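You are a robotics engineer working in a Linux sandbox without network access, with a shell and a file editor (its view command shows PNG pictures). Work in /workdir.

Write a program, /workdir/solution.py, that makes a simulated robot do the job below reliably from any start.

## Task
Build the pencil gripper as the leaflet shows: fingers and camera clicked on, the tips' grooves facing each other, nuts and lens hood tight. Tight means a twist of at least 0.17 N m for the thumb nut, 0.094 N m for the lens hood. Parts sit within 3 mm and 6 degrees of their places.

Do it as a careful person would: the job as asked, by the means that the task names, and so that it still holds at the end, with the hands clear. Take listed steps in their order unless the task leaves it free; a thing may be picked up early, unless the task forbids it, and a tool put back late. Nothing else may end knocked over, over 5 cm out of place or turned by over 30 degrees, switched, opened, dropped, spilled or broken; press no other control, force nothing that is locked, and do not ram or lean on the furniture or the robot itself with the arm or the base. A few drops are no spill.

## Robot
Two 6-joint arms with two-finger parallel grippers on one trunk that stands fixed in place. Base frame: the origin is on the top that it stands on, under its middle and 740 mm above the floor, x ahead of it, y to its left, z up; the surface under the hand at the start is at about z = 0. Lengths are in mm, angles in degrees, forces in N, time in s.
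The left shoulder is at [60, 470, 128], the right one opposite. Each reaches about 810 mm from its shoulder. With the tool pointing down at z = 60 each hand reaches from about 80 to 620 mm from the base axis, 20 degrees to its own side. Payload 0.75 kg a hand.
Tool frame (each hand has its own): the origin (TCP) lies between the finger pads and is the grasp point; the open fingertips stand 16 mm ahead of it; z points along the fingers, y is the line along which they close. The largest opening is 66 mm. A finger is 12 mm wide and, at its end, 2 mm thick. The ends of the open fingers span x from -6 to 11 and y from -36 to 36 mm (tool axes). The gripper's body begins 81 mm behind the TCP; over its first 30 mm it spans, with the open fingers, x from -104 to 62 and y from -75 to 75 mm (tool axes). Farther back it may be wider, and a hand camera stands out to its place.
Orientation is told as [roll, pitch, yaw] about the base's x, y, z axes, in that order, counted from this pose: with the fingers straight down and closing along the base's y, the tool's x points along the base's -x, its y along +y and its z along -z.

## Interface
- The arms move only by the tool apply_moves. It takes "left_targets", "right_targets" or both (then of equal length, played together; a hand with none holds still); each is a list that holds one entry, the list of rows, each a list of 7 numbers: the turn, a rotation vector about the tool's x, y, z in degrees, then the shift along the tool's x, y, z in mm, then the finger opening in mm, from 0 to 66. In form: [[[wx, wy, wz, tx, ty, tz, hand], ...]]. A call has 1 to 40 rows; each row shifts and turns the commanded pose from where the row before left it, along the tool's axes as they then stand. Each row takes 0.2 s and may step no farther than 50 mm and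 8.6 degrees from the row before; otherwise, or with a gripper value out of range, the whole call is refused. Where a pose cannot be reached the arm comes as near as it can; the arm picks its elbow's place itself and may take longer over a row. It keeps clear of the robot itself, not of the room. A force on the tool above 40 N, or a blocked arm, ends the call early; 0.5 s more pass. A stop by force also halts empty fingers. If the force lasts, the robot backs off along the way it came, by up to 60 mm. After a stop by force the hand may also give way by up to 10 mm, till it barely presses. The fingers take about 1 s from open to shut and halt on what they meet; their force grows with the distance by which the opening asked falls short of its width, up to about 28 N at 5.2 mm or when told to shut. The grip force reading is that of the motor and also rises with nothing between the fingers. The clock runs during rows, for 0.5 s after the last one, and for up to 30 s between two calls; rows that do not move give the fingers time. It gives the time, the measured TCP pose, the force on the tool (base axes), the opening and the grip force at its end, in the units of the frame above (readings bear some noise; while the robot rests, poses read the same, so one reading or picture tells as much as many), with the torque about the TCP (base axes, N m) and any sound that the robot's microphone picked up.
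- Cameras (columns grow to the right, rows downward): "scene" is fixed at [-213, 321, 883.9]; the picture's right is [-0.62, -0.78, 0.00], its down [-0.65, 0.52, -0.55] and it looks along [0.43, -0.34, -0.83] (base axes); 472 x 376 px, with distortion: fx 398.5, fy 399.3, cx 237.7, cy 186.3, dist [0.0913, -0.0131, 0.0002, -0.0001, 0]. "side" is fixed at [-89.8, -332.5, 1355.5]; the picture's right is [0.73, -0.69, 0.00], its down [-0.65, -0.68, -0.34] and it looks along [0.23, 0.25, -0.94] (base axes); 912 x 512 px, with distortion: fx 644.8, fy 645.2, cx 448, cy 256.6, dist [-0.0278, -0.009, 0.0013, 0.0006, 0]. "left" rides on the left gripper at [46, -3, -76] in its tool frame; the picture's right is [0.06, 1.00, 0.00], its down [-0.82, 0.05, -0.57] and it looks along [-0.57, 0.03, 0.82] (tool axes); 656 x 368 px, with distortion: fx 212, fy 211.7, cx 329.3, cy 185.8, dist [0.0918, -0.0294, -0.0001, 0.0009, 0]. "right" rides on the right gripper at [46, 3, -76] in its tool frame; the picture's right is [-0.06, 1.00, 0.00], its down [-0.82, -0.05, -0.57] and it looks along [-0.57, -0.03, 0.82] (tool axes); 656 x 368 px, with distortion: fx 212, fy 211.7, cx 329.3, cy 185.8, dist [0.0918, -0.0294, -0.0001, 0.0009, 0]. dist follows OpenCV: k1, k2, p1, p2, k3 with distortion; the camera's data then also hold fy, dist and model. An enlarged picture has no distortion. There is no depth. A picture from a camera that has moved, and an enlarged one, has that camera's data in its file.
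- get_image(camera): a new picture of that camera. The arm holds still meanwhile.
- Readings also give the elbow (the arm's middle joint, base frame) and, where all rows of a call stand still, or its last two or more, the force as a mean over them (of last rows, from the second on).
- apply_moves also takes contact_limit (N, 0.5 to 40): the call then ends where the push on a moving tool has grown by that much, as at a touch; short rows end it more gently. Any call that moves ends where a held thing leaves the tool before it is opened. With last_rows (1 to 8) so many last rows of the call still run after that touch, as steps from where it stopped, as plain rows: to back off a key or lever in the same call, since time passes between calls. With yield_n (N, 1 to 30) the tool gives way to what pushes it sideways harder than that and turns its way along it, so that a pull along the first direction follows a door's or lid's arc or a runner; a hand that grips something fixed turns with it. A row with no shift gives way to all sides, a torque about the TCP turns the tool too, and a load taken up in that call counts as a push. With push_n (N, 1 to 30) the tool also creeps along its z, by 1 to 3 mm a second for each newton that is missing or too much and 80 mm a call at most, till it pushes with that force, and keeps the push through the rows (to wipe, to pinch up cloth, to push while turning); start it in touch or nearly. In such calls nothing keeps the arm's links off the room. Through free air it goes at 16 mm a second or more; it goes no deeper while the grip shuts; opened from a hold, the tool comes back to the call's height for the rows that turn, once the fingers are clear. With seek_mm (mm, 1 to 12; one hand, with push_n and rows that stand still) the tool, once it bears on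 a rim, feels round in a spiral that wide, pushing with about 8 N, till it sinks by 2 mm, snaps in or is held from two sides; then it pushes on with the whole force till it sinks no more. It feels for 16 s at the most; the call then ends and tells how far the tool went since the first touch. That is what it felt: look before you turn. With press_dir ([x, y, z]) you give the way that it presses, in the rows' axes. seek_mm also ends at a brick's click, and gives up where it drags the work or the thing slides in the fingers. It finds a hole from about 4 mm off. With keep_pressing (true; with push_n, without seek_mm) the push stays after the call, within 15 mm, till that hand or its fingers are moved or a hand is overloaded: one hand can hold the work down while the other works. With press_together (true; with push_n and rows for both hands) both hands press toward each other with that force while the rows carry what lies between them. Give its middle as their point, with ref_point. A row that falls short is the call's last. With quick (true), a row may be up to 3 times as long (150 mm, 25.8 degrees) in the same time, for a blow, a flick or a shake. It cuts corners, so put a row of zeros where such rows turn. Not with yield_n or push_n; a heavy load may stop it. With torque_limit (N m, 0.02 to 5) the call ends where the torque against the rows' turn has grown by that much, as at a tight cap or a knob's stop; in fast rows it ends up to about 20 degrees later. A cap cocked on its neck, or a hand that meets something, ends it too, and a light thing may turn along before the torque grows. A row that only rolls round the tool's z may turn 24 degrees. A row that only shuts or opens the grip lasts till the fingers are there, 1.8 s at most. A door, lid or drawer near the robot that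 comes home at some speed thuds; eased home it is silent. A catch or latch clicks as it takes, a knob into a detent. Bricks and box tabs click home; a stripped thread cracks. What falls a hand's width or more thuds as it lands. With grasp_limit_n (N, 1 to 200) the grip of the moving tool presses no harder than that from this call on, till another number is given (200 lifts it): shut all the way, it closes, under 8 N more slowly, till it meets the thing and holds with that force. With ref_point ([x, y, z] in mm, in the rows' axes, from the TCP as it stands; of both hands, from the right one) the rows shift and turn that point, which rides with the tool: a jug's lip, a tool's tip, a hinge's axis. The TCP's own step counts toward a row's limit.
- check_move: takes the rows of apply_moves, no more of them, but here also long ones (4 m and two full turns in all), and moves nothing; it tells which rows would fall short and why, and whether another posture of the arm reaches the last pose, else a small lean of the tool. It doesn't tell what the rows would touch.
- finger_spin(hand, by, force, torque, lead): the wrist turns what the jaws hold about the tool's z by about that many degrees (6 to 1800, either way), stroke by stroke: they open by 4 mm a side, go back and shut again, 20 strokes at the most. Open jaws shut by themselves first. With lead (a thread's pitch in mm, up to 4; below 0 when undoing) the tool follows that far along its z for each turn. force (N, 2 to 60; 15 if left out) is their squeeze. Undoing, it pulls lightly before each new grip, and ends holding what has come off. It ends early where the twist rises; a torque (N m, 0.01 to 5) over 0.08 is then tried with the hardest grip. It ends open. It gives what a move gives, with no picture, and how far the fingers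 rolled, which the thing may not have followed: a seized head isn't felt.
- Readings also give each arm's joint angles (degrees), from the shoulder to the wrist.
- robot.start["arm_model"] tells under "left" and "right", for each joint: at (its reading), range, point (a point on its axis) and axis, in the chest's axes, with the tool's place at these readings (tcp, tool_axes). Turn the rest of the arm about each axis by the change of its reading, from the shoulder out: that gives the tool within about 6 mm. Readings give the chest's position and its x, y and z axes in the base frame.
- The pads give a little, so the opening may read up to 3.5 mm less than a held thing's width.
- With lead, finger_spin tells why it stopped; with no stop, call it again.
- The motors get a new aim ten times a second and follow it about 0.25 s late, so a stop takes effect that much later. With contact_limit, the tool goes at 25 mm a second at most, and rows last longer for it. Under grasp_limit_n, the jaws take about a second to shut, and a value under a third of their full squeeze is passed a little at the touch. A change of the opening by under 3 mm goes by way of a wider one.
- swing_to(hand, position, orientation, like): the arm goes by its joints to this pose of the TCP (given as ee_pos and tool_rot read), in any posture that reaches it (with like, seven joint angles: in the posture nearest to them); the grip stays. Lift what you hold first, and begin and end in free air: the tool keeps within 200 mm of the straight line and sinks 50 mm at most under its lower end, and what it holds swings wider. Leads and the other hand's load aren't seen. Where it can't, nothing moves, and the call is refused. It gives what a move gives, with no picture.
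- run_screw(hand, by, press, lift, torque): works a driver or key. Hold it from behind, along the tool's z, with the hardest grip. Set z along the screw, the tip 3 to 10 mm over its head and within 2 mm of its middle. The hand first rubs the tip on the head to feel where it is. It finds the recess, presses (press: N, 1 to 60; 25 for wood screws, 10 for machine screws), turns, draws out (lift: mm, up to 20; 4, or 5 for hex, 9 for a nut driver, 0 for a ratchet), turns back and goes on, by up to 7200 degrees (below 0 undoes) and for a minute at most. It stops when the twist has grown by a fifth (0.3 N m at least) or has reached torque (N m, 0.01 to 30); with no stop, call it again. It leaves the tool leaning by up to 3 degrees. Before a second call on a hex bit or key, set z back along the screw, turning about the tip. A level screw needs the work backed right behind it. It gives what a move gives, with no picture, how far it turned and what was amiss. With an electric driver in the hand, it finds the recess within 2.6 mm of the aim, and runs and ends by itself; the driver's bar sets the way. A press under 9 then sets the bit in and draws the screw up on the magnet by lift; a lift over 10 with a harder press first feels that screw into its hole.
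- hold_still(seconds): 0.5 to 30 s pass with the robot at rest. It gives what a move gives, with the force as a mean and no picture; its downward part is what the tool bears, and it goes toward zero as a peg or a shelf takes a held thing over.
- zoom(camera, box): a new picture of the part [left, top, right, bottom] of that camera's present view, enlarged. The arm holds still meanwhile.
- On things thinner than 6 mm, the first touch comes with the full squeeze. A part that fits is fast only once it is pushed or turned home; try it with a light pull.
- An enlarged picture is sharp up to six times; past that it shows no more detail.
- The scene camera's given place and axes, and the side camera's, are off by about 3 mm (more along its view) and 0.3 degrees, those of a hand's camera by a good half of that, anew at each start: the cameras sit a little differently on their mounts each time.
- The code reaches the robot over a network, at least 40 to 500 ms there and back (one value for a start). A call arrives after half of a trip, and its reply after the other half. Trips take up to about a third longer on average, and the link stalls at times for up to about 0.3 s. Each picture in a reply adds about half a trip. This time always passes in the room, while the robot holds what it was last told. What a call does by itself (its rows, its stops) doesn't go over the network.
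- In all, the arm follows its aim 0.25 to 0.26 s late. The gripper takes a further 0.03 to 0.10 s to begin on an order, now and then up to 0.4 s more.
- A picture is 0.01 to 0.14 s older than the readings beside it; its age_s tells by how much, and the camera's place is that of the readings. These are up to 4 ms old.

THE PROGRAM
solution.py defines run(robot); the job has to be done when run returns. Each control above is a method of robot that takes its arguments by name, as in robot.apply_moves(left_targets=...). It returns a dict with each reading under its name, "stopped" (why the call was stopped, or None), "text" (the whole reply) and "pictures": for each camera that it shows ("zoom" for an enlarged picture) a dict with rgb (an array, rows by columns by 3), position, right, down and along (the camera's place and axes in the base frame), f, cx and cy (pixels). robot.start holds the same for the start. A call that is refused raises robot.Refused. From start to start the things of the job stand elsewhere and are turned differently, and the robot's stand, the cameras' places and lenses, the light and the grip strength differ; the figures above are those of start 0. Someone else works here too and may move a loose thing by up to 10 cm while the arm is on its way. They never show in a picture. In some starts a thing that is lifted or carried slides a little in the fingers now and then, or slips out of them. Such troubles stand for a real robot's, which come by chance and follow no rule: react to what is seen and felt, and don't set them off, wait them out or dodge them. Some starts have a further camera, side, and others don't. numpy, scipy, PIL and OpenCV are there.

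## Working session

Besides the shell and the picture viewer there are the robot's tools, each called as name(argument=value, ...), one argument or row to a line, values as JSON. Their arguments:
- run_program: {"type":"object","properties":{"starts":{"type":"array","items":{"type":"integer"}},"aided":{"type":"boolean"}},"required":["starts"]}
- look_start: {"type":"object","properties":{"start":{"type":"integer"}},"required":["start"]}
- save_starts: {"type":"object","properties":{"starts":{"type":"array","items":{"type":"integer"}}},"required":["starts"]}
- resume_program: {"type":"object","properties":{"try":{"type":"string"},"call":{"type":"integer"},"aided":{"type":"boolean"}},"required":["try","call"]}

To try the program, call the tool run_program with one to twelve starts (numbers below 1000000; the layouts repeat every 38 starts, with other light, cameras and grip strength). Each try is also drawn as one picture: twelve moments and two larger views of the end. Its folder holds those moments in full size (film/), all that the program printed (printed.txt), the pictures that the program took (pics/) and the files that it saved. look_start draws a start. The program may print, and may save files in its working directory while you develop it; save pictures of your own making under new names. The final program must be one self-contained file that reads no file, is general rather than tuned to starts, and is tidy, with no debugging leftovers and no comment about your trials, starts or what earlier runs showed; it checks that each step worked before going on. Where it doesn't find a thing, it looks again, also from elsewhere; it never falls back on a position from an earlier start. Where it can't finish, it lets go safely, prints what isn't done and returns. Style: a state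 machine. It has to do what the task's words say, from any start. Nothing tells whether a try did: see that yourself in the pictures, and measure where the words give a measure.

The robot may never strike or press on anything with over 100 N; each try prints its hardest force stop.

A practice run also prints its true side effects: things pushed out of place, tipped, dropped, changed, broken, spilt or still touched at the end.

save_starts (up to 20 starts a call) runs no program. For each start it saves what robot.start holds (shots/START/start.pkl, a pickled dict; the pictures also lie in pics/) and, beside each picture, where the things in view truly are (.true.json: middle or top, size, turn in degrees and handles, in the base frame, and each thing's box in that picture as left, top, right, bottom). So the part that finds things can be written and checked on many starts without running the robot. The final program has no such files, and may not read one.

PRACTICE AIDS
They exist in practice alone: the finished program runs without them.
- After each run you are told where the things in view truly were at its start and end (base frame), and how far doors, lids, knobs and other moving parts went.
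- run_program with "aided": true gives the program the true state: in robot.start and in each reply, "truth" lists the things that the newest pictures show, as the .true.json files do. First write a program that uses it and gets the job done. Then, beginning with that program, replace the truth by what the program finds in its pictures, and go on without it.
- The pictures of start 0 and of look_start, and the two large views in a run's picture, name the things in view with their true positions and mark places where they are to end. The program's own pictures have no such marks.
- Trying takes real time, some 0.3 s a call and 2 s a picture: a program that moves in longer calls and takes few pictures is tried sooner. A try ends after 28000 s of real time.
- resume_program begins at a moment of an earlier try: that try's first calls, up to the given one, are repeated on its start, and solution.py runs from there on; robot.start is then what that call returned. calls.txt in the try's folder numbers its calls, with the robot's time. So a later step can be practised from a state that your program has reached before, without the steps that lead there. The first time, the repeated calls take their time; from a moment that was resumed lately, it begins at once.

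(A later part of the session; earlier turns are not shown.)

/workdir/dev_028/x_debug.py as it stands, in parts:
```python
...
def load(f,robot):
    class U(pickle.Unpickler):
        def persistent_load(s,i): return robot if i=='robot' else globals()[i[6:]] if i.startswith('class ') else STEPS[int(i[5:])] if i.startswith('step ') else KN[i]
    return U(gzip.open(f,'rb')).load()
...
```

```bash
cd /workdir/dev; cat p_parts.py | sed -n 1,200p; cat x_debug.py; cat tr.py
```

```text
from p_arm import *

# ---------------------------------------------------------------- the kit
# The axes of the base: x along its studs, y toward the camera post, z up. A part's origin is under its middle.

PLATE = rect(110, 56, corner=8)


def block(w, d, low, high, tint, x=0.0, y=0.0, **more):
    return solid(prism(rect(w, d, x, y), low, high), tint, **more)


def tube(outer, inner, low, high, tint, **more):
    return solid(prism(disc(outer), low, high), tint, [prism(disc(inner), low, high)], **more)


def plate(low, high, tint, openings, bore=6.7, rounding=0.45, **more):
    holes = [disc(bore, x, 0, 16) for x in (-46, 46)] + openings
    return solid(prism(PLATE, low, high), tint, [prism(hole, low, high) for hole in holes], rounding=rounding, **more)


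def base_shape():
    return (block(150, 116, 0, 7.5, 'black', y=8, rounding=0.5, weight=0.25)
            + solid(prism(disc(40, sides=12), 7.5, 22), 'metal', weight=0)
            + solid(prism(PLATE, 21.7, 28), 'metal', rounding=0.45)
            + block(25.9, 33, 21.7, 27.8, 'metal', y=44.5, rounding=0.45)
            + solid(tenon(10.05, 10.05, 0, 48.1, 27.8, 43.9, 1.5, 2.35), 'metal')
            + solid(prism(rect(36.7, 36.7), 28, 32.8), 'black', [prism(rect(31.3, 31.3), 28, 32.8)], rounding=0.3)
            + block(9.05, 42.8, 28, 35.7, 'white', x=28, pockets=[prism(rect(3.2, 37, 28), 29, 35.7)])
            + sum(solid(pin(5.75, x, 28, 93.1, 0.85, 1.6), 'metal') for x in (-46.05, 46.05))
            + sum(solid(prism(disc(9, x, y, 12), 7.5, 9), 'metal', foot=0) for x in (-64.1, 64.1) for y in (-40.05, 40.05)))


def board_shape():
    return block(2.5, 36, 0, 26, 'green') + sum(
        block(1.5, 10, 9, 22, 'black', x=2 * k, y=-7 * k) + block(1.8, 9.9, 12.8, 16.9, 'metal', x=2.15 * k, y=8 * k)
        for k in (-1, 1))


def motor_shape():
    return (block(29.8, 29.8, 0, 6.2, 'metal', rounding=1.2, top=0) + block(29.8, 29.8, 6.2, 23.8, 'black', rounding=1.2)
            + block(29.8, 29.8, 23.8, 30.3, 'metal', rounding=1.2, foot=0) + solid(pin(5.8, 0, 30.3, 56, 1.4, 2.3), 'metal'))


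def guide_shape():
    return (plate(0, 5, 'blue', [disc(8, sides=16)], top=0)
            + plate(5, 16, 'blue', [rect(76.3, 48.4)], foot=0)
            + sum(block(21, 18.75, 5, 14.9, 'blue', x=x, rounding=0.45) for x in (-27.7, 27.7)))


def pinion_shape():
    tooth = [(9.2, -1.1), (11.85, -1.1), (13.75, -0.48), (13.75, 0.48), (11.85, 1.1), (9.2, 1.1)]
    teeth = np.concatenate([tooth @ rot((0, 0, angle * DEG))[:2, :2].T for angle in range(15, 360, 30)])
    return solid(prism(teeth, 0, 10), 'brass', [prism(disc(7), 0, 10)])


def jaw_shape():
    tooth = [(-2.02, -2.22), (-0.54, -6.6), (0.54, -6.6), (2.02, -2.22)]
    teeth = [(x + 2 * np.pi * k, y) for k in range(-4, 5) for x, y in tooth]
    return (solid(prism(np.array([(-32, 6.5), (-32, -2.22), *teeth, (32, -2.22), (32, 6.5)]), 0, 9.9), 'grey')
            + solid(tenon(12, 9, -16, 2.1, 9.9, 34, 1.45, 2.35), 'grey'))


def finger_shape():
    return (block(18.75, 15.7, 0, 16.7, 'white', y=10, rounding=0.65) + block(12, 19.1, 0, 16.7, 'white', y=-7.3, rounding=0.65)
            + solid(tenon(8, 12, 0, -8.95, 16.7, 52, 1.45, 2.25), 'white'))


def tip_shape():
    head = np.array([(-7.35, 15.7), (7.35, 15.7), (7.35, 19.15), (4.2, 23), (7.35, 26.9), (7.35, 30), (-2.1, 30), (-7.35, 23.9)])
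    return (block(14.4, 18.1, 0, 15.7, 'red', rounding=0.6, top=0)
            + solid([np.insert(head, 1, y, axis=1) for y in (9.2, -9.2)], 'red', rounding=0.3))


class Kind:
    """A sort of thing. It looks the same again after a turn of period degrees (0: it is round), and, if it flips, upside down.
    A grip is a point between the pads, the axis along which they close, and the width there; rough grips only serve to lay it
    elsewhere. It comes upright, on its rest if it has one; tipped over, one of its downs points at the table.
    tight is the twist in N m that a threaded part needs."""

    def __init__(self, name, shape, period, grips=(), rough=(), downs=(), flips=False, rest=None, tight=0.0):
        self.name, self.shape, self.period, self.grips, self.rough = name, shape, period, grips, rough
        self.rest, self.tight, self.threaded = rest, tight, tight > 0
        self.tints = [shape.tints[0]] + (rest.tints if rest else [])
        self.low, self.high = shape.corners().min(0), shape.corners().max(0)
        self.centre, self.radius = (self.low + self.high) / 2, norm(self.high - self.low) / 2
        self.turns = [at(yaw=angle) for angle in range(0, 360, period or 15)]
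        self.likes = self.turns + [pose(2 * self.centre) @ DOWN @ turn for turn in self.turns if flips]
        tips = [aligning(down, (0, 0, -1)) for down in downs]
        self.lays = [at(z=-rest.low[2] if rest else 0)] + [at(z=-carry(T, shape.corners())[:, 2].min()) @ T for T in tips]

    def shape_at(self, lay):
        return self.shape + self.rest.shape if self.rest and lay is self.lays[0] else self.shape


HOLDER = Kind('board holder', block(40.1, 56, -5, 7.65, 'wood', rounding=0.45), 180)
STAND = Kind('cover stand', block(70.1, 40.3, -12, 0, 'wood'), 180)
PEDESTAL = Kind('pedestal', solid(prism(disc(222, sides=8) @ rot((0, 0, np.pi / 8))[:2, :2], 0, 12), 'black')
                + solid(prism(disc(150, sides=12), 12, 170), 'black'), 360)
POLE = Kind('pole', solid(prism(disc(116, sides=12), 0, 45), 'grey') + block(76, 76, 45, 85, 'black')
            + sum(block(56, 56, z, z + 100, 'black') for z in range(85, 585, 100)), 360)
BASE = Kind('base', base_shape(), 360)
BOARD = Kind('driver board', board_shape(), 180, [(0, 0, 17, 'y', 36), (3.6, 0, 17, 'y', 36)], [(0, 0, 13, 'z', 26)],
             [(1, 0, 0)], rest=HOLDER)
MOTOR = Kind('motor', motor_shape(), 90, [(0, 0, 19, 'y', 29.8)], [(0, 0, 28, 'z', 56)], [(1, 0, 0)])
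RING = Kind('light ring', plate(0, 8, 'mint', [rect(76, 48.1)], 6.4), 180, [(0, 0, 7.4, 'y', 56)],
            [(x, 0, 7.4, 'y', 56) for x in (-35, 35)] + [(0, y, 7.4, 'y', 4) for y in (-26, 26)], flips=True)
SHELL = Kind('motor shell', plate(0, 24, 'black', [rect(76.1, 48.1)], 6.9), 180, [(0, 0, 15, 'y', 56)],
             [(x, 0, 18, 'y', 56) for x in (-35, 35)] + [(0, y, 12, 'z', 24) for y in (-24, 24)], [(1, 0, 0), (0, 1, 0)], True)
GUIDE = Kind('jaw guide', guide_shape(), 180, [(0, 0, 9, 'y', 56)],
             [(x, 0, 8, 'y', 56) for x in (-35, 35)] + [(0, y, 8, 'z', 16) for y in (-24, 24)], [(1, 0, 0), (0, 1, 0), (0, 0, 1)])
PINION = Kind('pinion', pinion_shape(), 30, [(0, 0, 8, 'y', 26.8)], [], [(1, 0, 0)], True)
JAW = Kind('toothed jaw', jaw_shape(), 360, [(-16, 2.1, 21, 'y', 9), (-16, 2.1, 21, 'x', 12), (-16, -0.2, 21, 'x', 12)],
           [(10, 1, 4.95, 'z', 9.9), (10, 0, 7, 'y', 13.1)], [(0, 1, 0), (0, -1, 0.1)])
COVER = Kind('slotted cover', plate(0, 6, 'metal', [rect(57.8, 10.6, 0, y) for y in (-19.1, 19.1)] + [disc(16.75)], 6.8, 0.3),
             180, [(0, 0, 3.5, 'y', 56), (0, 0, 7.2, 'y', 56)], [(x, 0, 7.2, 'y', 56) for x in (-35, 35)], [(0, 0, -1)], True, STAND)
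BEARING = Kind('ball bearing', tube(15.5, 7.15, 0, 9.5, 'metal', rounding=0.5) + tube(13.7, 9.65, 9.5, 9.55, 'red', foot=0)
               + tube(13.7, 9.65, -0.05, 0, 'red', top=0), 0, [(0, 0, 10, 'y', 15.5)], [(0, 0, 4.75, 'z', 9.6)], [(1, 0, 0)], True)
NUT = Kind('thumb nut', solid(prism(disc(13.7), 0, 12.15), 'brass') + tube(23.7, 6.6, 12.15, 24, 'brass'), 0,
           [(0, 0, 16, 'y', 23.7)], [(0, 0, 12, 'z', 24)], [(1, 0, 0), (0.93, 0, -0.38), (0, 0, 1)], tight=0.17)
FINGER = Kind('gripper finger', finger_shape(), 360,
              [(0, 10, 11, 'x', 18.75), (0, -8.95, 29, 'x', 8), (0, -8.95, 29, 'y', 12), (0, 0.5, 10, 'y', 34.7)],
              [(0, 10, 8.35, 'z', 16.7)], [(0.98, -0.17, 0.07), (-0.98, -0.17, 0.07), (0, 1, 0), (0, -1, 0), (0, 0.85, 0.53)])
TIP = Kind('grooved tip', tip_shape(), 360, [(0, 0, 15, 'y', 18.3), (0, 0, 12, 'x', 14.6), (0, 0, 24, 'x', 14.7)],
           [(2, 0, 15, 'z', 30)], [(1, 0, 0), (-1, 0, 0), (0, 1, 0), (0, -1, 0)])
POST = Kind('camera post', block(18.75, 18.75, 0, 40, 'orange', rounding=1.05) + solid(tenon(8.95, 8.95, 0, 0, 40, 49, 1.45, 2.2), 'orange'),
            90, [(0, 0, 31, 'y', 18.75), (-3.5, 0, 34, 'y', 18.75)], [(0, 0, 24.5, 'z', 49)], [(1, 0, 0)])
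CAMERA = Kind('camera', solid(prism(rect(28.05, 28.05, corner=4.25), 0, 23.9), 'grey', rounding=0.25)
              + solid(pin(11.45, 0, 23.9, 30.7, 0.9, 1.2), 'black'), 90, [(0, 0, 16, 'y', 28)], [(0, 0, 15.35, 'z', 30.7)],
              [(1, 0, 0), (0.6, 0, 0.8), (0, 0, 1)])
HOOD = Kind('lens hood', tube(21.8, 12.45, 0, 13.9, 'black'), 0, [(0, 0, 8.5, 'y', 21.8)], [(0, 0, 6.95, 'z', 13.9)],
            [(1, 0, 0)], True, tight=0.094)
PLATES, SLIDING = (RING, SHELL, GUIDE, COVER), (JAW, FINGER, TIP)


class Step:
    """A part's seat on the base. It first meets what takes it entry mm above that, and comes to bear bears mm above it.
    What takes it is the part of step on, or the base. lead is the point of the part that has to be placed best,
    to within play mm. The finger ends may meet the assembly over the last sink mm.
    free is the doubt that a part's way to slide or turn adds, slack how far it may seem to be off its seat."""

    def __init__(self, kind, seat, entry, on=None, lead=(0, 0, 0), play=0.5, bears=0.0, sink=0.0, clicks=False):
        self.kind, self.seat, self.entry, self.on, self.lead = kind, seat, entry, on, np.array(lead, float)
        self.play, self.bears, self.sink, self.clicks = play, bears, sink, clicks
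        self.hover, self.fastens = entry + 10 + 0.3 * kind.radius, clicks or kind.threaded
        slides, turns = kind in SLIDING, kind.period < 90
        self.free = spread((1.5 * slides, 0, 0), (0, 0, 6 * (kind is PINION)))
        self.slack = np.r_[7 if slides and kind is not TIP else 2.2, 2.2, 2.5, np.array([5.5, 5.5, 180 if turns else 5]) * DEG]


STEPS = [Step(BOARD, at(28, 0, 28), 7.7, play=0.3),
         Step(MOTOR, at(0, 0, 28), 4.8, play=0.4),
         Step(RING, at(0, 0, 28), 65.1, play=0.4),
         Step(SHELL, at(0, 0, 36), 57.1),
         Step(GUIDE, at(0, 0, 60), 33.1),
         Step(PINION, at(0, 0, 65), 19, on=1),
         Step(JAW, at(0, 16.9, 65), 11, on=4, play=0.35),
         Step(JAW, at(0, -16.9, 65, 180), 11, on=4, play=0.35),
         Step(COVER, at(0, 0, 76), 23, bears=2.5, sink=2.5),
         Step(BEARING, at(0, 0, 75), 9, on=1, play=0.35, bears=3.5, sink=3.5),
         Step(NUT, at(-46, 0, 82), 11.1, bears=6),
         Step(NUT, at(46, 0, 82), 11.1, bears=6),
         Step(FINGER, at(-16, 9, 87), 12, on=6, lead=(0, 10, 0), bears=1, clicks=True),
         Step(FINGER, at(16, -9, 87, 180), 12, on=7, lead=(0, 10, 0), bears=1, clicks=True),
         Step(TIP, at(-16, 0, 123), 16, on=12),
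         Step(TIP, at(16, 0, 123, 180), 16, on=13),
         Step(POST, at(0, 48.1, 28), 15.9),
         Step(CAMERA, at(0, 48.1, 68.6), 8.4, on=16, bears=1, clicks=True),
         Step(HOOD, at(0, 48.1, 92.5), 6.8, on=17, bears=3)]
KINDS = [BASE, *dict.fromkeys(step.kind for step in STEPS)]


# ---------------------------------------------------------------- the gripper

def finger_rings(levels):
    return [ring(rect(front - back, outer - inner, (front + back) / 2, (inner + outer) / 2), z)
            for z, back, front, inner, outer in levels]


FINGER_END = solid(finger_rings([(-30, -17.4, 17.55, 4.35, 22.35), (16, -1.37, 8.63, -0.1, 1.55)]), 'black', foot=0)
FINGER_ROOT = solid(finger_rings([(-70, -22, 27, 4, 32), (-52, -26, 31, 4, 34), (-44, -23, 28.5, 4, 34),
                                  (-38, -20, 24, 4, 32), (-30, -17, 15, 4, 24)]), 'black', weight=0)
PADS = pose((3, 0, 12))


def both_fingers(shape, width):
    one = shape.placed(at(y=width / 2))
    return one + one.placed(np.diag([1.0, -1, 1, 1]))
from p_job import *
# dev only: trace to trace.txt, overlays to ov_*.jpg, states to state_*.pkl / pic_*.gz
import os,sys,time,pickle,gzip
np.set_printoptions(precision=2,suppress=True,linewidth=200)
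_T=open('trace.txt','w');_N=[0,0,0.];_T0=time.process_time()
def say(*a): print(f'[{_N[0]}]',*a,file=_T,flush=True)
def tw(t): return np.r_[t[:3],t[3:]/DEG].round(2)
_call=Link.call
def call(self,name,**k):
    r=_call(self,name,**k);_N[0]+=1
    if name in('apply_moves','finger_spin','hold_still','swing_to'):
        s=k.get('hand') or ('left' if 'left_targets' in k else 'right');a=[x for x in self.arms if x.side==s][0]
        more=[l for l in r['text'].split('\n') if not l.startswith(('left','right','chest','t:','stops so far','chest')) or 'out of reach' in l]
        qc=solve_joints(a.sign,inv(a.shoulder)@a.command)
        say('    ',name[:5],s[0],len(k.get(s+'_targets',[[]])[0]),a.pose()[:3,3].round(1),'lag',wrap(qc-a.joints).round(2),'F',a.force.round(1),'' if not any(t.parent is a.tool for t in _C[0].things) else 'h %.1f'%[t for t in _C[0].things if t.parent is a.tool][0].pose()[2,3],'Mz',r[s+'_wrist_torque'][2],'w',a.width,'g',r[s+'_grasp_force'],{x:v for x,v in k.items() if not x.endswith('targets') and name!='swing_to'} or '',*more)
    return r
Link.call=call
def dots(im,p,shape,X,screen,sp,c):
    for u,v in p.project(carry(X,outline(shape,X,p,screen,sp)[0])).round().astype(int):
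        if 0<=v<im.shape[0] and 0<=u<im.shape[1]: im[v,u]=c
def bright(p): return (255*(p.rgb/255.)**.7).astype(np.uint8)
def save(im,name): _N[1]+=1;cv2.imwrite(f'ov_{_N[0]:04d}_{_N[1]:03d}_{name.split()[-1]}.jpg',im[...,::-1],[1,92])
def draw(picture,shape,T,screen,name,T0=None):
    im=bright(picture)
    if T0 is not None: dots(im,picture,shape,T0,screen,7,(255,0,255))
    dots(im,picture,shape,T,screen,3,(0,255,255));save(im,name)
_refit=Eye.refit
def refit(self,picture,thing,*a):
    T0=thing.pose();c0=self.cell.estimate.cov[thing.slot,thing.slot].copy();f=_refit(self,picture,thing,*a)
    if abs(c0-self.cell.estimate.cov[thing.slot,thing.slot]).max()>0: say('  LOOSE fit',thing.kind.name,tw(twist_between(T0,self.place(picture)@f.T)))
    return f
Eye.refit=refit
def logged(name):
    fn=getattr(Eye,name)
    def g(self,picture,thing,*a,fit=None):
        T0=inv(self.place(picture))@thing.pose();a=list(a)
        if a and isinstance(a[-1],Fit): fit=a.pop()
        f=fit or self.fit(picture,thing);sc=self.screen(picture,[thing]);r=fn(self,picture,thing,*a,fit=f)
        if picture.size[0]!=STRIP[0]:
            say('  fit',self.name,thing.kind.name,'q %.2f n %d f %.0f'%(f.quality,f.length,picture.f),'moved',tw(twist_between(T0,f.T)),'score %.2f'%r if name=='recognise' else '')
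            if name=='see' and (thing.kind is not BASE or f.quality<.6): draw(picture,thing.shape(),f.T,sc,thing.kind.name,T0)
        return r
    setattr(Eye,name,g)
logged('see');logged('recognise')
_enter=Sighting.enter
def enter(self,eye,picture,thing=None):
    r=_enter(self,eye,picture,thing)
    if picture.size[0]!=STRIP[0] or _J[0].base:
        say('  SIGHTED',self.kind.name,'lay',None if self.lay is None else [l is self.lay for l in self.kind.lays].index(True),r.middle().round(),'up',r.pose()[2,:3],'score %.2f q %.2f'%(self.score,self.fit.quality))
        if picture.size[0]!=STRIP[0]: draw(picture,r.shape(),self.fit.T,None,'new'+self.kind.name.split()[-1])
    return r
Sighting.enter=enter
_confirm=confirm
def confirm(eye,part):
    r=_confirm(eye,part)
    if not r: p=_P[0];draw(p,part.shape(),inv(eye.place(p))@part.pose(),None,'gone'+part.kind.name.split()[-1])
    return r
_pg=propped_guesses
def propped_guesses(eye,p,kind,terrain):
    t=time.process_time();r=_pg(eye,p,kind,terrain);im=bright(p)
    for g in r: dots(im,p,kind.shape,g.fit.T,None,2,(255,255,0))
    say('  guesses %.0fs'%(time.process_time()-t),[(carry(g.T,kind.centre).round().tolist(),round(float(g.score),2)) for g in r])
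    if r: save(im,'guess')
    return r
_study=study
def study(eye,kind,T,terrain):
    r=_study(eye,kind,T,terrain)
    if not r: p=_P[0];draw(p,kind.shape,inv(eye.place(p))@T,None,'none'+kind.name.split()[-1]);say('  STUDY none',carry(T,kind.centre).round())
    return r
_proof=proof
def proof(*a):
    r=_proof(*a)
    if sys._getframe(1).f_code.co_name=='examine': say('  proof %.2f'%r)
    return r
_scan=scan
def scan(eye,p,*a,**k):
    _scan(eye,p,*a,**k);im=bright(p)
    for t in eye.cell.lying(): dots(im,p,t.shape(),inv(eye.place(p))@t.pose(),None,2,(0,255,255))
    save(im,'pan')
def groundmap(c):
    G=c.ground;im=np.dstack([np.minimum(G.height*3,255),G.bare*90,G.seen*90]).astype(np.uint8);im=cv2.resize(im,None,fx=2,fy=2,interpolation=0)
    for t in c.things: cv2.polylines(im,[((cv2.convexHull(t.corners()[:,:2].astype(np.float32))[:,0]-G.CORNER)/2)[:,::-1].astype(np.int32)],True,(255,255,255))
    cv2.imwrite(f'ground_{_N[0]:04d}.png',im[::-1,::-1][70:480,140:-140,::-1])
def calib(a): say('  calib',a.side,a.links.offsets.round(2),tw(twist_between(a.shoulder,a.stand.local)),tw(twist_between(a.mount,a.camera.local)),tw(twist_between(np.eye(4),a.tool.local)))
_C=[None];_J=[None];_P=[None];_S=[''];_ci=Cell.__init__;_ji=Job.__init__
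def ci(self,robot): _C[0]=self;_ci(self,robot)
def ji(self,robot): _J[0]=self;_ji(self,robot)
Cell.__init__=ci;Job.__init__=ji
def traced(name):
    f=getattr(Job,name)
    def g(self,*a):
        e=self.errand;_S[0]=name;st=self.step if self.remaining() else None
        say('==',name,STEPS.index(st) if st else 19,'cpu %.0f'%time.process_time(),*a)
        if name in('approach','grasp') or name=='carry' and e.take.opening is None: say('   plan',e.arm.side,e.part.kind.name,e.part.pose()[:3,3].round(),'tilt %.0f'%lean_of(e.part.pose()),'cost %.1f'%e.cost,'lean %.0f'%lean_of(e.hold.tool),'w %.1f'%e.hold.width,'open',e.take.opening,e.put and e.put.opening,'ROUGH'*e.hold.rough,'yaw %.0f'%yaw_of(e.grasp_pose()@DOWN),'RELAY %s'%e.spot[:3,3].round() if e.spot is not None else '')
        if name in('insert','press','release','start_thread','centre') and e.part.held: say('   part vs seat',tw(twist_between(self.place(),e.part.pose())),'in hand',tw(twist_between(inv(e.hold.tool),e.part.local)))
        r=f(self,*a)
        if name=='verify' and st in self.mounted: say('   MOUNTED',e.part.kind.name,tw(twist_between(st.seat,e.part.local)),'base',self.base.pose()[:3,3],'%.2f'%yaw_of(self.base.pose()));calib(e.arm)
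        if name in('survey','search'): say('   things',[(t.kind.name.split()[-1],*map(int,t.pose()[:2,3]),round(float(t.score),2)) for t in self.cell.lying() if name=='survey' or t.kind is st.kind]);groundmap(self.cell)
        return r
    setattr(Job,name,g)
for n in 'survey search calibrate choose approach grasp review carry rethink set_down lay_aside align insert wiggle press centre start_thread run_down tighten leave_thread release verify inspect finish recover back_off return_to_thread let_go report'.split(): traced(n)

KN={k.name:k for k in globals().copy().values() if isinstance(k,Kind)}
class P(pickle.Pickler):
    def persistent_id(s,o):
        if isinstance(o,Kind) and KN.get(o.name) is o: return o.name
        if isinstance(o,Step): return 'step %d'%STEPS.index(o)
        if o is _C[0].link.robot: return 'robot'
        if isinstance(o,type) and globals().get(o.__name__) is o: return 'class '+o.__name__
    def reducer_override(s,o):
        if isinstance(o,Picture): return object.__new__,(Picture,),{k:v for k,v in o.__dict__.items() if k in('f','centre','size','read','turn')}
        if isinstance(o,Eye): return object.__new__,(Eye,),dict(o.__dict__,data={'dist':o.data['dist']})
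        if isinstance(o,Thing): return object.__new__,(Thing,),dict(o.__dict__,relief=None)
        if type(o).__name__ in globals() and globals()[type(o).__name__] is type(o): return object.__new__,(type(o),),o.__dict__
        return NotImplemented
def load(f,robot):
    class U(pickle.Unpickler):
        def persistent_load(s,i): return robot if i=='robot' else globals()[i[6:]] if i.startswith('class ') else STEPS[int(i[5:])] if i.startswith('step ') else KN[i]
    return U(gzip.open(f,'rb')).load()
def dump(o,f):
    try:
        with gzip.open(f,'wb',1) as g: P(g).dump(o)
    except Exception as x: say('no state',x)
_choose=Job.choose
def choose(self):
    f=f'state_{_N[0]}.gz';os.path.exists(f) or dump(self,f);return _choose(self)
Job.choose=choose
def kept(name):
    fn=getattr(Eye,name)
    def g(self,*a,**k):
        p=_P[0]=fn(self,*a,**k);dump((_J[0],self,p,cv2.imencode('.jpg',p.rgb,[1,98,cv2.IMWRITE_JPEG_SAMPLING_FACTOR,0x111111])[1],_S[0]),f'pic_{_N[0]}.gz');return p
    setattr(Eye,name,g)
kept('aim');kept('panorama')
def resume(robot,f):
    j=_J[0]=load(f,robot);_C[0]=j.cell;_N[0]=int(f.split('_')[-1][:-3]);j.survey=j.choose;j.run()
# tr.py RUN [from] [to] [-v] : compact view of a trace
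import sys,glob,re
v='-v' in sys.argv;a=[x for x in sys.argv[1:] if x!='-v']
d=glob.glob(f'/workdir/runs/{a[0]}')[0];lo=int(a[1]) if len(a)>1 else 0;hi=int(a[2]) if len(a)>2 else 1e9
st=''
for l in open(d+'/trace.txt'):
    m=re.match(r'\[(\d+)\]\s*(.*)',l)
    if not m: continue
    n,t=int(m[1]),re.sub(r' +',' ',m[2]).replace('[ ','[').replace(' ]',']')
    if t.startswith('=='): st=t.split()[1]
    if not lo<=n<=hi: continue
    if t.startswith(('apply','swing','finge','hold_')):
        extra=re.search(r' g [-\d.]+ (.*)',t);extra=extra[1].strip() if extra else ''
        if not v:
            if st not in('insert','wiggle','press','tighten','screw') and not extra: continue
            t=re.sub(r'lag \[.*?\] ','',t);t=re.sub(r' Mz [-\d.]+','',t) if st not in('tighten','screw') else t;t=t.replace('apply ','')
    elif not v and (t.startswith('calib') or t.startswith('fit') and float(re.search(r' q ([\d.]+)',t)[1])>.6 or t.startswith('==') and st not in('insert','wiggle','recover','align','set_down')): continue
    print(n,t[:420])
```

```bash
cd /workdir/dev; ls ../runs/028_start18 | head -30; cat ../runs/028_start18/printed.txt | tail -50; python tr.py 028_start18 | tail -80
```

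```text
calls.txt
film
film.png
ground_0060.png
ground_0272.png
ground_0343.png
ground_0353.png
ground_0363.png
ground_0373.png
ground_0383.png
ground_0393.png
ground_0403.png
ground_0413.png
ground_0423.png
ground_0433.png
ground_0443.png
ground_0453.png
ov_0013_001_pan.jpg
ov_0018_002_pan.jpg
ov_0023_003_pan.jpg
ov_0028_004_pan.jpg
ov_0033_005_pan.jpg
ov_0040_006_pan.jpg
ov_0045_007_pan.jpg
ov_0050_008_pan.jpg
ov_0055_009_pan.jpg
ov_0060_010_pan.jpg
ov_0077_011_board.jpg
ov_0084_012_board.jpg
ov_0088_013_board.jpg
the grip on the pinion is not as wide as it should be
a move was stopped
a move was stopped
a move was stopped
a move was stopped
a move was stopped
a move was stopped
a move was stopped
a move was stopped
a move was stopped
a move was stopped
a move was stopped
a move was stopped
a move was stopped
not mounted: toothed jaw, slotted cover, ball bearing, thumb nut, thumb nut, gripper finger, gripper finger, grooved tip, grooved tip, camera post, camera, lens hood
296 part vs seat [-0.6 0.84 0.77 0.07 0.3 -0.02] in hand [-0.17 -0.02 2.04 -0.29 -0.54 0.09]
297 r 5 [278.6 -49.9 82.1] F [1. 3.6 15.9] h 65.3 w 25.9 g 28.1 
297 part vs seat [-0.35 0.85 0.26 0.07 0.19 -0.02] in hand [-0.17 -0.02 2.04 -0.29 -0.54 0.09]
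303 proof 0.77
303 MOUNTED pinion [0.21 -0.44 0. 0.12 -0.11 0.07] base [276.89 -53.47 -0.] -90.63
303 plan right toothed jaw [356. -172. 0.] tilt 0 cost 0.6 lean 0 w 9.0 open 23 17 yaw 27 
307 plan right toothed jaw [356. -172. 0.] tilt 0 cost 0.1 lean 0 w 9.0 open 23 17 yaw 26 
317 == align 6 cpu 87
324 == insert 6 cpu 89
324 part vs seat [-0.18 -0.61 6.92 -0.63 -0.91 0.05] in hand [1.02 -0.11 -0.66 -0.16 -0.15 -0.06]
325 r 6 [296.2 -39.9 97.8] F [5.2 9.8 2.4] h 65.1 w 7.9 g 27.7 
325 part vs seat [-0.05 0.02 0.12 0.21 0.01 0.28] in hand [1.02 -0.11 -0.66 -0.16 -0.15 -0.06]
326 r 5 [296.3 -39.9 97.6] F [1.5 1.7 13.3] h 64.8 w 7.9 g 28.5 
326 part vs seat [-0.3 0.08 -0.17 0.23 0.49 -0.08] in hand [1.02 -0.11 -0.66 -0.16 -0.15 -0.06]
326 part vs seat [-0.3 0.08 -0.17 0.23 0.49 -0.08] in hand [1.02 -0.11 -0.66 -0.16 -0.15 -0.06]
332 proof 0.76
332 MOUNTED toothed jaw [0.19 0.45 -0. -0.08 -0. -0.13] base [276.87 -53.52 -0.01] -90.62
332 plan right toothed jaw [213. -456. -0.] tilt 0 cost 33.0 lean 50 w 12.0 open 26 26 yaw 88 RELAY [165. 0. 0.]
334 r 8 [196.6 -440.1 101.] F [1. 0.1 3.4] w 65.9 g 0.0 right hand out of reach, approached as far as the arm can: row 5 (row 5: the arm would meet the robot's body; short by 20.0 mm and 0.0 degrees)
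335 == recover 7 cpu 91 a move was stopped
343 SIGHTED toothed jaw lay 0 [213. -455. 17.] up [-0. 0. 1.] score 0.80 q 0.81
343 things [('jaw', 212, -455, 0.8)]
343 plan right toothed jaw [213. -455. -0.] tilt 0 cost 32.7 lean 50 w 12.0 open 26 26 yaw 88 RELAY [165. 0. 0.]
344 r 24 [198.7 -440.1 101.] F [1. 0.3 4.3] w 65.9 g 0.0 right hand out of reach, approached as far as the arm can: row 21 (row 21: the arm would meet the robot's body; short by 16.0 mm and 0.0 degrees)
345 == recover 7 cpu 99 a move was stopped
353 SIGHTED toothed jaw lay 0 [213. -455. 17.] up [-0. 0. 1.] score 0.81 q 0.82
353 things [('jaw', 212, -455, 0.81)]
353 plan right toothed jaw [213. -455. -0.] tilt 0 cost 33.0 lean 50 w 12.0 open 26 26 yaw 88 RELAY [165. 0. 0.]
354 r 26 [198. -439.8 100.8] F [0.1 0.1 4.5] w 65.9 g 0.0 right hand out of reach, approached as far as the arm can: row 23 (row 23: the arm would meet the robot's body; short by 20.0 mm and 0.0 degrees)
355 == recover 7 cpu 107 a move was stopped
363 SIGHTED toothed jaw lay 0 [213. -456. 17.] up [-0. 0. 1.] score 0.81 q 0.80
363 things [('jaw', 212, -455, 0.81)]
363 plan right toothed jaw [213. -456. -0.] tilt 0 cost 32.9 lean 50 w 12.0 open 26 26 yaw 88 RELAY [165. 0. 0.]
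364 r 25 [197.5 -439.4 101.2] F [0.7 0.2 3.2] w 65.9 g 0.0 right hand out of reach, approached as far as the arm can: row 22 (row 22: the arm would meet the robot's body; short by 16.0 mm and 0.0 degrees)
365 == recover 7 cpu 117 a move was stopped
373 SIGHTED toothed jaw lay 0 [213. -456. 17.] up [-0. 0. 1.] score 0.82 q 0.81
373 things [('jaw', 212, -455, 0.82)]
373 plan right toothed jaw [213. -456. -0.] tilt 0 cost 33.1 lean 50 w 12.0 open 26 26 yaw 88 RELAY [165. 0. 0.]
374 r 25 [196.8 -438.9 101.1] F [0.6 0.3 3.3] w 65.9 g 0.1 right hand out of reach, approached as far as the arm can: row 22 (row 22: the arm would meet the robot's body; short by 18.0 mm and 0.0 degrees)
375 == recover 7 cpu 128 a move was stopped
383 SIGHTED toothed jaw lay 0 [213. -456. 17.] up [-0. 0. 1.] score 0.82 q 0.82
383 things [('jaw', 212, -455, 0.82)]
383 plan right toothed jaw [213. -456. -0.] tilt 0 cost 33.4 lean 50 w 12.0 open 26 26 yaw 88 RELAY [165. 0. 0.]
384 r 26 [197.7 -440.4 100.9] F [0.4 0.4 3.5] w 65.9 g 0.1 right hand out of reach, approached as far as the arm can: row 23 (row 23: the arm would meet the robot's body; short by 19.0 mm and 0.0 degrees)
385 == recover 7 cpu 139 a move was stopped
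393 SIGHTED toothed jaw lay 0 [212. -456. 17.] up [-0. 0. 1.] score 0.81 q 0.80
393 things [('jaw', 212, -456, 0.81)]
393 plan right toothed jaw [212. -456. -0.] tilt 0 cost 33.6 lean 50 w 12.0 open 26 26 yaw 88 RELAY [165. 0. 0.]
394 r 25 [195.9 -440.6 101.2] F [1.4 0.8 4.1] w 65.9 g 0.0 right hand out of reach, approached as far as the arm can: row 22 (row 22: the arm would meet the robot's body; short by 19.0 mm and 0.0 degrees)
395 == recover 7 cpu 152 a move was stopped
403 SIGHTED toothed jaw lay 0 [213. -456. 17.] up [-0. 0. 1.] score 0.81 q 0.80
403 things [('jaw', 212, -456, 0.81)]
403 plan right toothed jaw [213. -456. -0.] tilt 0 cost 33.5 lean 50 w 12.0 open 26 26 yaw 88 RELAY [165. 0. 0.]
404 r 26 [196.3 -439.7 100.6] F [0.4 0.2 4.6] w 65.9 g 0.1 right hand out of reach, approached as far as the arm can: row 23 (row 23: the arm would meet the robot's body; short by 19.0 mm and 0.0 degrees)
405 == recover 7 cpu 162 a move was stopped
413 SIGHTED toothed jaw lay 0 [212. -456. 17.] up [-0. 0. 1.] score 0.80 q 0.81
413 things [('jaw', 212, -456, 0.8)]
413 plan right toothed jaw [212. -456. -0.] tilt 0 cost 33.9 lean 50 w 12.0 open 26 26 yaw 88 RELAY [165. 0. 0.]
414 r 26 [197.1 -440.1 101.7] F [1.5 -0.6 4.] w 65.9 g 0.1 right hand out of reach, approached as far as the arm can: row 23 (row 23: the arm would meet the robot's body; short by 20.0 mm and 0.0 degrees)
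415 == recover 7 cpu 172 a move was stopped
423 SIGHTED toothed jaw lay 0 [212. -456. 17.] up [-0. 0. 1.] score 0.82 q 0.81
423 things [('jaw', 212, -456, 0.82)]
423 plan right toothed jaw [212. -456. -0.] tilt 0 cost 33.8 lean 50 w 12.0 open 26 26 yaw 88 RELAY [165. 0. 0.]
424 r 25 [197.6 -440.6 101.4] F [0.2 0. 4.4] w 65.9 g 0.1 right hand out of reach, approached as far as the arm can: row 22 (row 22: the arm would meet the robot's body; short by 19.0 mm and 0.0 degrees)
425 == recover 7 cpu 183 a move was stopped
433 SIGHTED toothed jaw lay 0 [212. -456. 17.] up [-0. 0. 1.] score 0.81 q 0.81
433 things [('jaw', 212, -456, 0.81)]
433 plan right toothed jaw [212. -456. -0.] tilt 0 cost 34.0 lean 50 w 12.0 open 26 26 yaw 88 RELAY [165. 0. 0.]
434 r 26 [196.3 -440.8 101.7] F [0.9 1. 4.3] w 65.9 g 0.0 right hand out of reach, approached as far as the arm can: row 23 (row 23: the arm would meet the robot's body; short by 19.0 mm and 0.0 degrees)
435 == recover 7 cpu 193 a move was stopped
443 SIGHTED toothed jaw lay 0 [212. -456. 17.] up [-0. 0. 1.] score 0.79 q 0.80
443 things [('jaw', 212, -456, 0.79)]
443 plan right toothed jaw [212. -456. -0.] tilt 0 cost 34.1 lean 50 w 12.0 open 26 26 yaw 88 RELAY [165. 0. 0.]
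444 r 26 [195.7 -440.2 102.1] F [1.2 0.5 3.] w 65.9 g 0.1 right hand out of reach, approached as far as the arm can: row 23 (row 23: the arm would meet the robot's body; short by 20.0 mm and 0.0 degrees)
445 == recover 7 cpu 201 a move was stopped
453 SIGHTED toothed jaw lay 0 [212. -456. 17.] up [-0. 0. 1.] score 0.83 q 0.82
453 things [('jaw', 212, -456, 0.83)]
453 plan right toothed jaw [212. -456. -0.] tilt 0 cost 34.3 lean 50 w 12.0 open 26 26 yaw 88 RELAY [165. 0. 0.]
454 r 26 [197.1 -441.6 102.] F [0.8 0.7 4.] w 65.9 g 0.0 right hand out of reach, approached as far as the arm can: row 23 (row 23: the arm would meet the robot's body; short by 20.0 mm and 0.0 degrees)
455 == recover 7 cpu 209 a move was stopped
```

```bash
cd /workdir/dev; python tr.py 028_start18 0 300 | cut -c1-400 | head -60; ls ../runs | grep start18
```

```text
60 things [('base', 276, -54, 0.86), ('shell', 312, 122, 0.83), ('cover', 345, 282, 0.91), ('board', 404, 119, 0.89), ('camera', 425, -85, 0.81), ('guide', 136, 267, 0.79), ('ring', 109, 129, 0.82), ('pinion', 191, 29, 0.82), ('motor', 119, 0, 0.8), ('jaw', 355, -173, 0.83), ('nut', 309, -230, 0.91), ('tip', 279, -191, 0.87), ('finger', 390, -374, 0.73), ('finger', 457, -261, 0.71), ('tip', 449, -
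74 plan left driver board [405. 120. 5.] tilt 0 cost 2.2 lean 16 w 36.0 open 50 44 yaw -109 
78 plan left driver board [405. 120. 5.] tilt 0 cost 1.7 lean 16 w 36.0 open 50 44 yaw -109 
88 == align 0 cpu 57
111 == insert 0 cpu 59
111 part vs seat [-0.12 -0.03 3.69 0.41 -0.39 -0.04] in hand [0.12 -0. 0.06 0.06 0.94 0.12]
112 l 6 [276.4 -76. 55.6] F [6.7 -13.6 2.3] h 27.9 w 34.9 g 28.1 
112 part vs seat [-0.5 -0.32 -0.06 -0.11 0.32 -0.18] in hand [0.12 -0. 0.06 0.06 0.94 0.12]
113 l 5 [276.4 -76.2 55.6] F [0. 2.2 9.9] h 27.9 w 34.9 g 27.5 
113 part vs seat [-0.84 -0.37 -0.09 -0.19 0.46 0.02] in hand [0.12 -0. 0.06 0.06 0.94 0.12]
119 proof 0.84
119 MOUNTED driver board [-0.13 0.18 0. -0.25 -3.67 0.07] base [276.29 -53.21 -0.] -90.65
119 plan right motor [120. 0. 0.] tilt 0 cost 0.5 lean 0 w 29.8 open 43.8 37.8 yaw -18 
125 plan right motor [120. 0. 0.] tilt 0 cost 0.0 lean 0 w 29.8 open 43.8 37.8 yaw -18 
136 == align 1 cpu 62
145 == insert 1 cpu 62
145 part vs seat [-0.33 0.26 0.82 0.61 0.52 -0.04] in hand [0.16 0.06 1.38 0.27 0.07 -0.05]
145 part vs seat [-0.33 0.26 0.82 0.61 0.52 -0.04] in hand [0.16 0.06 1.38 0.27 0.07 -0.05]
146 r 5 [276. -50.7 56.4] F [5.1 8.3 3.3] h 27.8 w 29.2 g 27.7 
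146 part vs seat [0.06 0.14 -0.22 -0.32 -0.4 0.04] in hand [0.16 0.06 1.38 0.27 0.07 -0.05]
152 proof 0.63
152 MOUNTED motor [0.3 -0.03 0.07 -0.01 0.42 -0.11] base [276.39 -53.39 -0.] -90.64
152 plan left light ring [110. 130. -0.] tilt 0 cost 2.1 lean 16 w 56.0 open 66.0 64 yaw -33 
158 plan left light ring [110. 130. -0.] tilt 0 cost 1.6 lean 16 w 56.0 open 66.0 64 yaw -33 
168 == align 2 cpu 65
172 == insert 2 cpu 66
172 part vs seat [0.03 0.39 61.26 -0.05 0.89 -0.06] in hand [-0.25 0.02 0.33 -0.3 -0.04 0.01]
173 l 6 [276. -52.9 100.8] F [6. -13. 1.] h 81.4 w 54.7 g 27.9 
174 l 6 [276. -52.9 89.9] F [1.1 -2.8 3.8] h 70.5 w 54.7 g 27.9 
175 l 6 [276.3 -52.7 78.8] F [0.9 -2.8 3.4] h 59.4 w 54.7 g 27.9 
176 l 6 [276.2 -52.9 68.1] F [-2.3 4.9 1.3] h 48.7 w 54.7 g 27.9 
177 l 6 [276.2 -53.2 57.2] F [0.9 -3. 3.4] h 37.8 w 54.7 g 28.1 
178 l 6 [276.5 -53.2 47.2] F [1.3 -3.3 6.5] h 27.8 w 54.7 g 28.0 
178 part vs seat [-0.2 0.06 -0.21 -0.1 0.12 0.07] in hand [-0.25 0.02 0.33 -0.3 -0.04 0.01]
179 l 5 [276.6 -53.6 47.1] F [1.6 -0.6 17.3] h 27.7 w 54.7 g 27.9 
179 part vs seat [0.28 0.24 -0.26 -0. -0.2 0.09] in hand [-0.25 0.02 0.33 -0.3 -0.04 0.01]
185 proof 0.93
185 MOUNTED light ring [0.36 0.14 0.04 0.03 0.08 0.04] base [276.47 -53.55 -0.] -90.66
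185 plan left motor shell [313. 123. -0.] tilt 0 cost 2.1 lean 16 w 56.0 open 66.0 64 yaw -103 
189 plan left motor shell [313. 123. 0.] tilt 0 cost 1.6 lean 16 w 56.0 open 66.0 64 yaw -104 
199 == align 3 cpu 69
205 == insert 3 cpu 69
205 part vs seat [-0.67 -0.41 50.86 -0.23 1.51 0.01] in hand [1.27 0.01 0.17 -0.07 -0.9 0.27]
206 l 6 [276.6 -52.7 106.1] F [6.4 -14.3 0.5] h 78.9 w 55.1 g 27.9 
207 l 6 [276.6 -51.9 98.1] F [4. -8. 1.8] h 70.9 w 55.1 g 27.8 
208 l 6 [276. -51.9 87.7] F [1.5 -2.7 3.2] h 60.5 w 55.1 g 27.9 
209 l 6 [276.7 -52.3 77.4] F [1. -2.7 3.] h 50.2 w 55.1 g 27.8 
210 l 6 [276.3 -52.1 66.4] F [1.2 -2.8 3.2] h 39.2 w 55.1 g 28.7 
211 l 6 [276.4 -52.6 63.3] F [1.8 -0.6 14.2] h 36.1 w 55.1 g 28.5 
211 part vs seat [0.51 -0.02 0.1 0.03 -0.3 -0.] in hand [1.27 0.01 0.17 -0.07 -0.9 0.27]
212 l 5 [276.4 -52.7 63.3] F [-2.6 7.3 11.7] h 36.1 w 55.1 g 27.7 
212 part vs seat [0.61 -0.06 0.11 -0.02 -0.33 0.02] in hand [1.27 0.01 0.17 -0.07 -0.9 0.27]
218 proof 0.78
218 MOUNTED motor shell [0.07 -0.47 0.01 0.03 0.05 -0.07] base [276.47 -53.51 -0.] -90.65
218 plan left jaw guide [137. 268. 0.] tilt 0 cost 2.1 lean 8 w 56.0 open 66.0 64 yaw -142 
222 plan left jaw guide [137. 267. -0.] tilt 0 cost 1.6 lean 8 w 56.0 open 66.0 64 yaw -142 
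233 fit left motor shell q 0.00 n 0 f 212 moved [0. 0. 0. 0. 0. 0.] 
233 == align 4 cpu 72
237 fit left motor shell q 0.00 n 0 f 212 moved [0. 0. 0. 0. 0. 0.] 
238 == insert 4 cpu 72
025_start18
028_start18
```

```bash
cd /workdir/dev; cat > near.py <<'E'
import json,glob,numpy as np,collections
for s in range(38):
    seen={}
    for f in glob.glob(f'/workdir/shots/{s}/**/*.true.json',recursive=True):
        d=json.load(open(f))
        L=d if isinstance(d,list) else d.get('things',d)
        for t in (L if isinstance(L,list) else L.values()):
            p=t.get('middle') or t.get('top') or t.get('position')
            seen[(t.get('name'),round(p[0]),round(p[1]))]=p
    out=[]
    for (n,x,y),p in seen.items():
        r=min(np.hypot(x-60,y-470),np.hypot(x-60,y+470))
        if r<215: out.append((n,x,y,round(r)))
    print(s,len(seen),out)
E
ls /workdir/shots/18 /workdir/shots/18/pics; head -c 700 /workdir/shots/18/pics/*scene.true.json; python near.py
```

```text
/workdir/shots/18:
pics
start.pkl

/workdir/shots/18/pics:
000_left.json
000_left.png
000_left.true.json
000_right.json
000_right.png
000_right.true.json
000_scene.json
000_scene.png
000_scene.true.json
000_side.json
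000_side.png
000_side.true.json
{"time_s": 0.0, "things": [{"name": "gripper motor", "centre": [113.0, 2.0, 28.0], "size": [30.0, 30.0, 56.0], "yaw": -17.0, "tilt": 0, "foot_top_z": [0.0, 56.0], "box": [219, 210, 234, 229]}, {"name": "driver board", "centre": [396.0, 125.0, 18.0], "size": [6.0, 36.0, 26.0], "yaw": -108.0, "tilt": 0, "foot_top_z": [5.0, 31.0], "box": [259, 145, 269, 153]}, {"name": "light ring", "centre": [101.0, 132.0, 4.0], "size": [110.0, 56.0, 8.0], "yaw": -32.0, "tilt": 0, "foot_top_z": [0.0, 8.0], "box": [178, 190, 212, 209]}, {"name": "motor shell", "centre": [305.0, 127.0, 12.0], "size": [110.0, 56.0, 24.0], "yaw": -103.0, "tilt": 0, "foot_top_z": [0.0, 24.0], "box": [227, 150, 261, 181]}, {"name": Traceback (most recent call last):
  File "/workdir/dev/near.py", line 9, in <module>
    seen[(t.get('name'),round(p[0]),round(p[1]))]=p
                              ~^^^
TypeError: 'NoneType' object is not subscriptable
```

```bash
cd /workdir/dev; sed -i "s/t.get('middle') or/t.get('centre') or t.get('middle') or/" near.py; python near.py; python tr.py 028_start18 60 60 -v | grep things | cut -c1-420; grep -m1 things ../runs/028_start18/trace.txt; python tr.py 028_start18 255 296
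```

```text
0 16 [('motor shell', 91, 262, 210), ('grooved tip', 129, -355, 134), ('gripper finger', 232, -352, 209)]
1 16 [('jaw guide', 216, 333, 208)]
2 16 [('jaw guide', 91, 291, 182)]
3 16 [('ball bearing', 137, -357, 137)]
4 16 [('light ring', 17, 316, 160)]
5 16 [('gripper motor', 194, 344, 184), ('jaw guide', 71, 294, 176)]
6 16 [('jaw guide', 124, 323, 160), ('pinion', 179, -338, 178), ('grooved tip', 57, -329, 141)]
7 16 [('toothed jaw', 134, -331, 157)]
8 16 [('jaw guide', 212, 369, 182)]
9 16 [('jaw guide', 165, 309, 192)]
10 16 [('gripper finger', 97, -314, 160)]
11 16 []
12 16 [('jaw guide', 229, 338, 214)]
13 16 [('jaw guide', 220, 408, 172), ('pinion', 141, -329, 163), ('camera post', 89, -264, 208)]
14 16 [('light ring', 157, 307, 190)]
15 16 [('jaw guide', 234, 460, 174), ('grooved tip', 170, -311, 193)]
16 16 [('jaw guide', 114, 285, 193), ('thumb nut', 147, -278, 211)]
17 16 [('light ring', 153, 340, 160), ('jaw guide', 215, 462, 155), ('grooved tip', 51, -312, 158)]
18 16 [('jaw guide', 126, 270, 211), ('toothed jaw', 210, -452, 151), ('thumb nut', 172, -359, 158)]
19 16 [('pinion', 157, -324, 175)]
20 16 [('jaw guide', 124, 298, 184), ('ball bearing', 209, -434, 153), ('camera post', 169, -319, 186)]
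21 16 [('jaw guide', 162, 322, 180)]
22 16 [('jaw guide', 213, 491, 154)]
23 16 [('light ring', 199, 314, 209)]
24 16 [('light ring', 18, 319, 157)]
25 16 [('gripper motor', 53, 281, 189), ('jaw guide', 267, 427, 211)]
26 16 [('jaw guide', 126, 304, 179)]
27 16 [('jaw guide', 226, 453, 167)]
28 16 [('jaw guide', 236, 379, 198)]
29 16 [('jaw guide', 187, 365, 165)]
30 16 [('grooved tip', 78, -286, 185)]
31 16 [('jaw guide', 112, 330, 149)]
32 16 [('pinion', 248, -402, 200), ('thumb nut', 189, -329, 191)]
33 16 [('jaw guide', 232, 420, 179), ('toothed jaw', 128, -330, 156)]
34 16 [('grooved tip', 240, -375, 204)]
35 16 [('jaw guide', 198, 344, 187), ('thumb nut', 183, -296, 213)]
36 16 []
37 16 [('jaw guide', 189, 334, 187)]
60 things [('base', 276, -54, 0.86), ('shell', 312, 122, 0.83), ('cover', 345, 282, 0.91), ('board', 404, 119, 0.89), ('camera', 425, -85, 0.81), ('guide', 136, 267, 0.79), ('ring', 109, 129, 0.82), ('pinion', 191, 29, 0.82), ('motor', 119, 0, 0.8), ('jaw', 355, -173, 0.83), ('nut', 309, -230, 0.91), ('tip', 279, -191, 0.87), ('finger', 390, -374, 0.73), ('finger', 457, -261, 0.71), ('tip', 449, -366, 0.73), ('jaw', 
[60]    things [('base', 276, -54, 0.86), ('shell', 312, 122, 0.83), ('cover', 345, 282, 0.91), ('board', 404, 119, 0.89), ('camera', 425, -85, 0.81), ('guide', 136, 267, 0.79), ('ring', 109, 129, 0.82), ('pinion', 191, 29, 0.82), ('motor', 119, 0, 0.8), ('jaw', 355, -173, 0.83), ('nut', 309, -230, 0.91), ('tip', 279, -191, 0.87), ('finger', 390, -374, 0.73), ('finger', 457, -261, 0.71), ('tip', 449, -366, 0.73), ('jaw', 212, -457, 0.84), ('post', 196, -161, 0.78), ('nut', 175, -363, 0.84), ('hood', 126, -254, 0.76), ('bearing', 185, -277, 0.56)]
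262 == recover 5 cpu 74 the grip on the pinion is not as wide as it should be
272 SIGHTED pinion lay 0 [218. 83. 5.] up [0. -0. 1.] score 0.81 q 0.82
272 things [('pinion', 217, 83, 0.81)]
272 plan right pinion [218. 83. -0.] tilt 0 cost 2.2 lean 8 w 26.8 open 40.8 32.8 yaw -136 
279 plan right pinion [218. 83. -0.] tilt 0 cost 1.7 lean 8 w 26.8 open 40.8 32.8 yaw -136 
290 fit right motor q 0.00 n 0 f 212 moved [0. 0. 0. 0. 0. 0.] 
290 == align 5 cpu 80
293 fit right motor q 0.00 n 0 f 637 moved [0. 0. 0. 0. 0. 0.] 
294 == insert 5 cpu 81
294 part vs seat [-0.08 -0.24 16.72 -0.28 0.45 -0.08] in hand [-0.17 -0.02 2.04 -0.29 -0.54 0.09]
295 r 6 [278.4 -49.9 90.3] F [2.6 5.5 1.8] h 73.4 w 25.9 g 27.8 
296 r 6 [278.5 -50.1 82.6] F [-0.5 -0. 2.1] h 65.8 w 25.9 g 28.2 
296 part vs seat [-0.6 0.84 0.77 0.07 0.3 -0.02] in hand [-0.17 -0.02 2.04 -0.29 -0.54 0.09]
```

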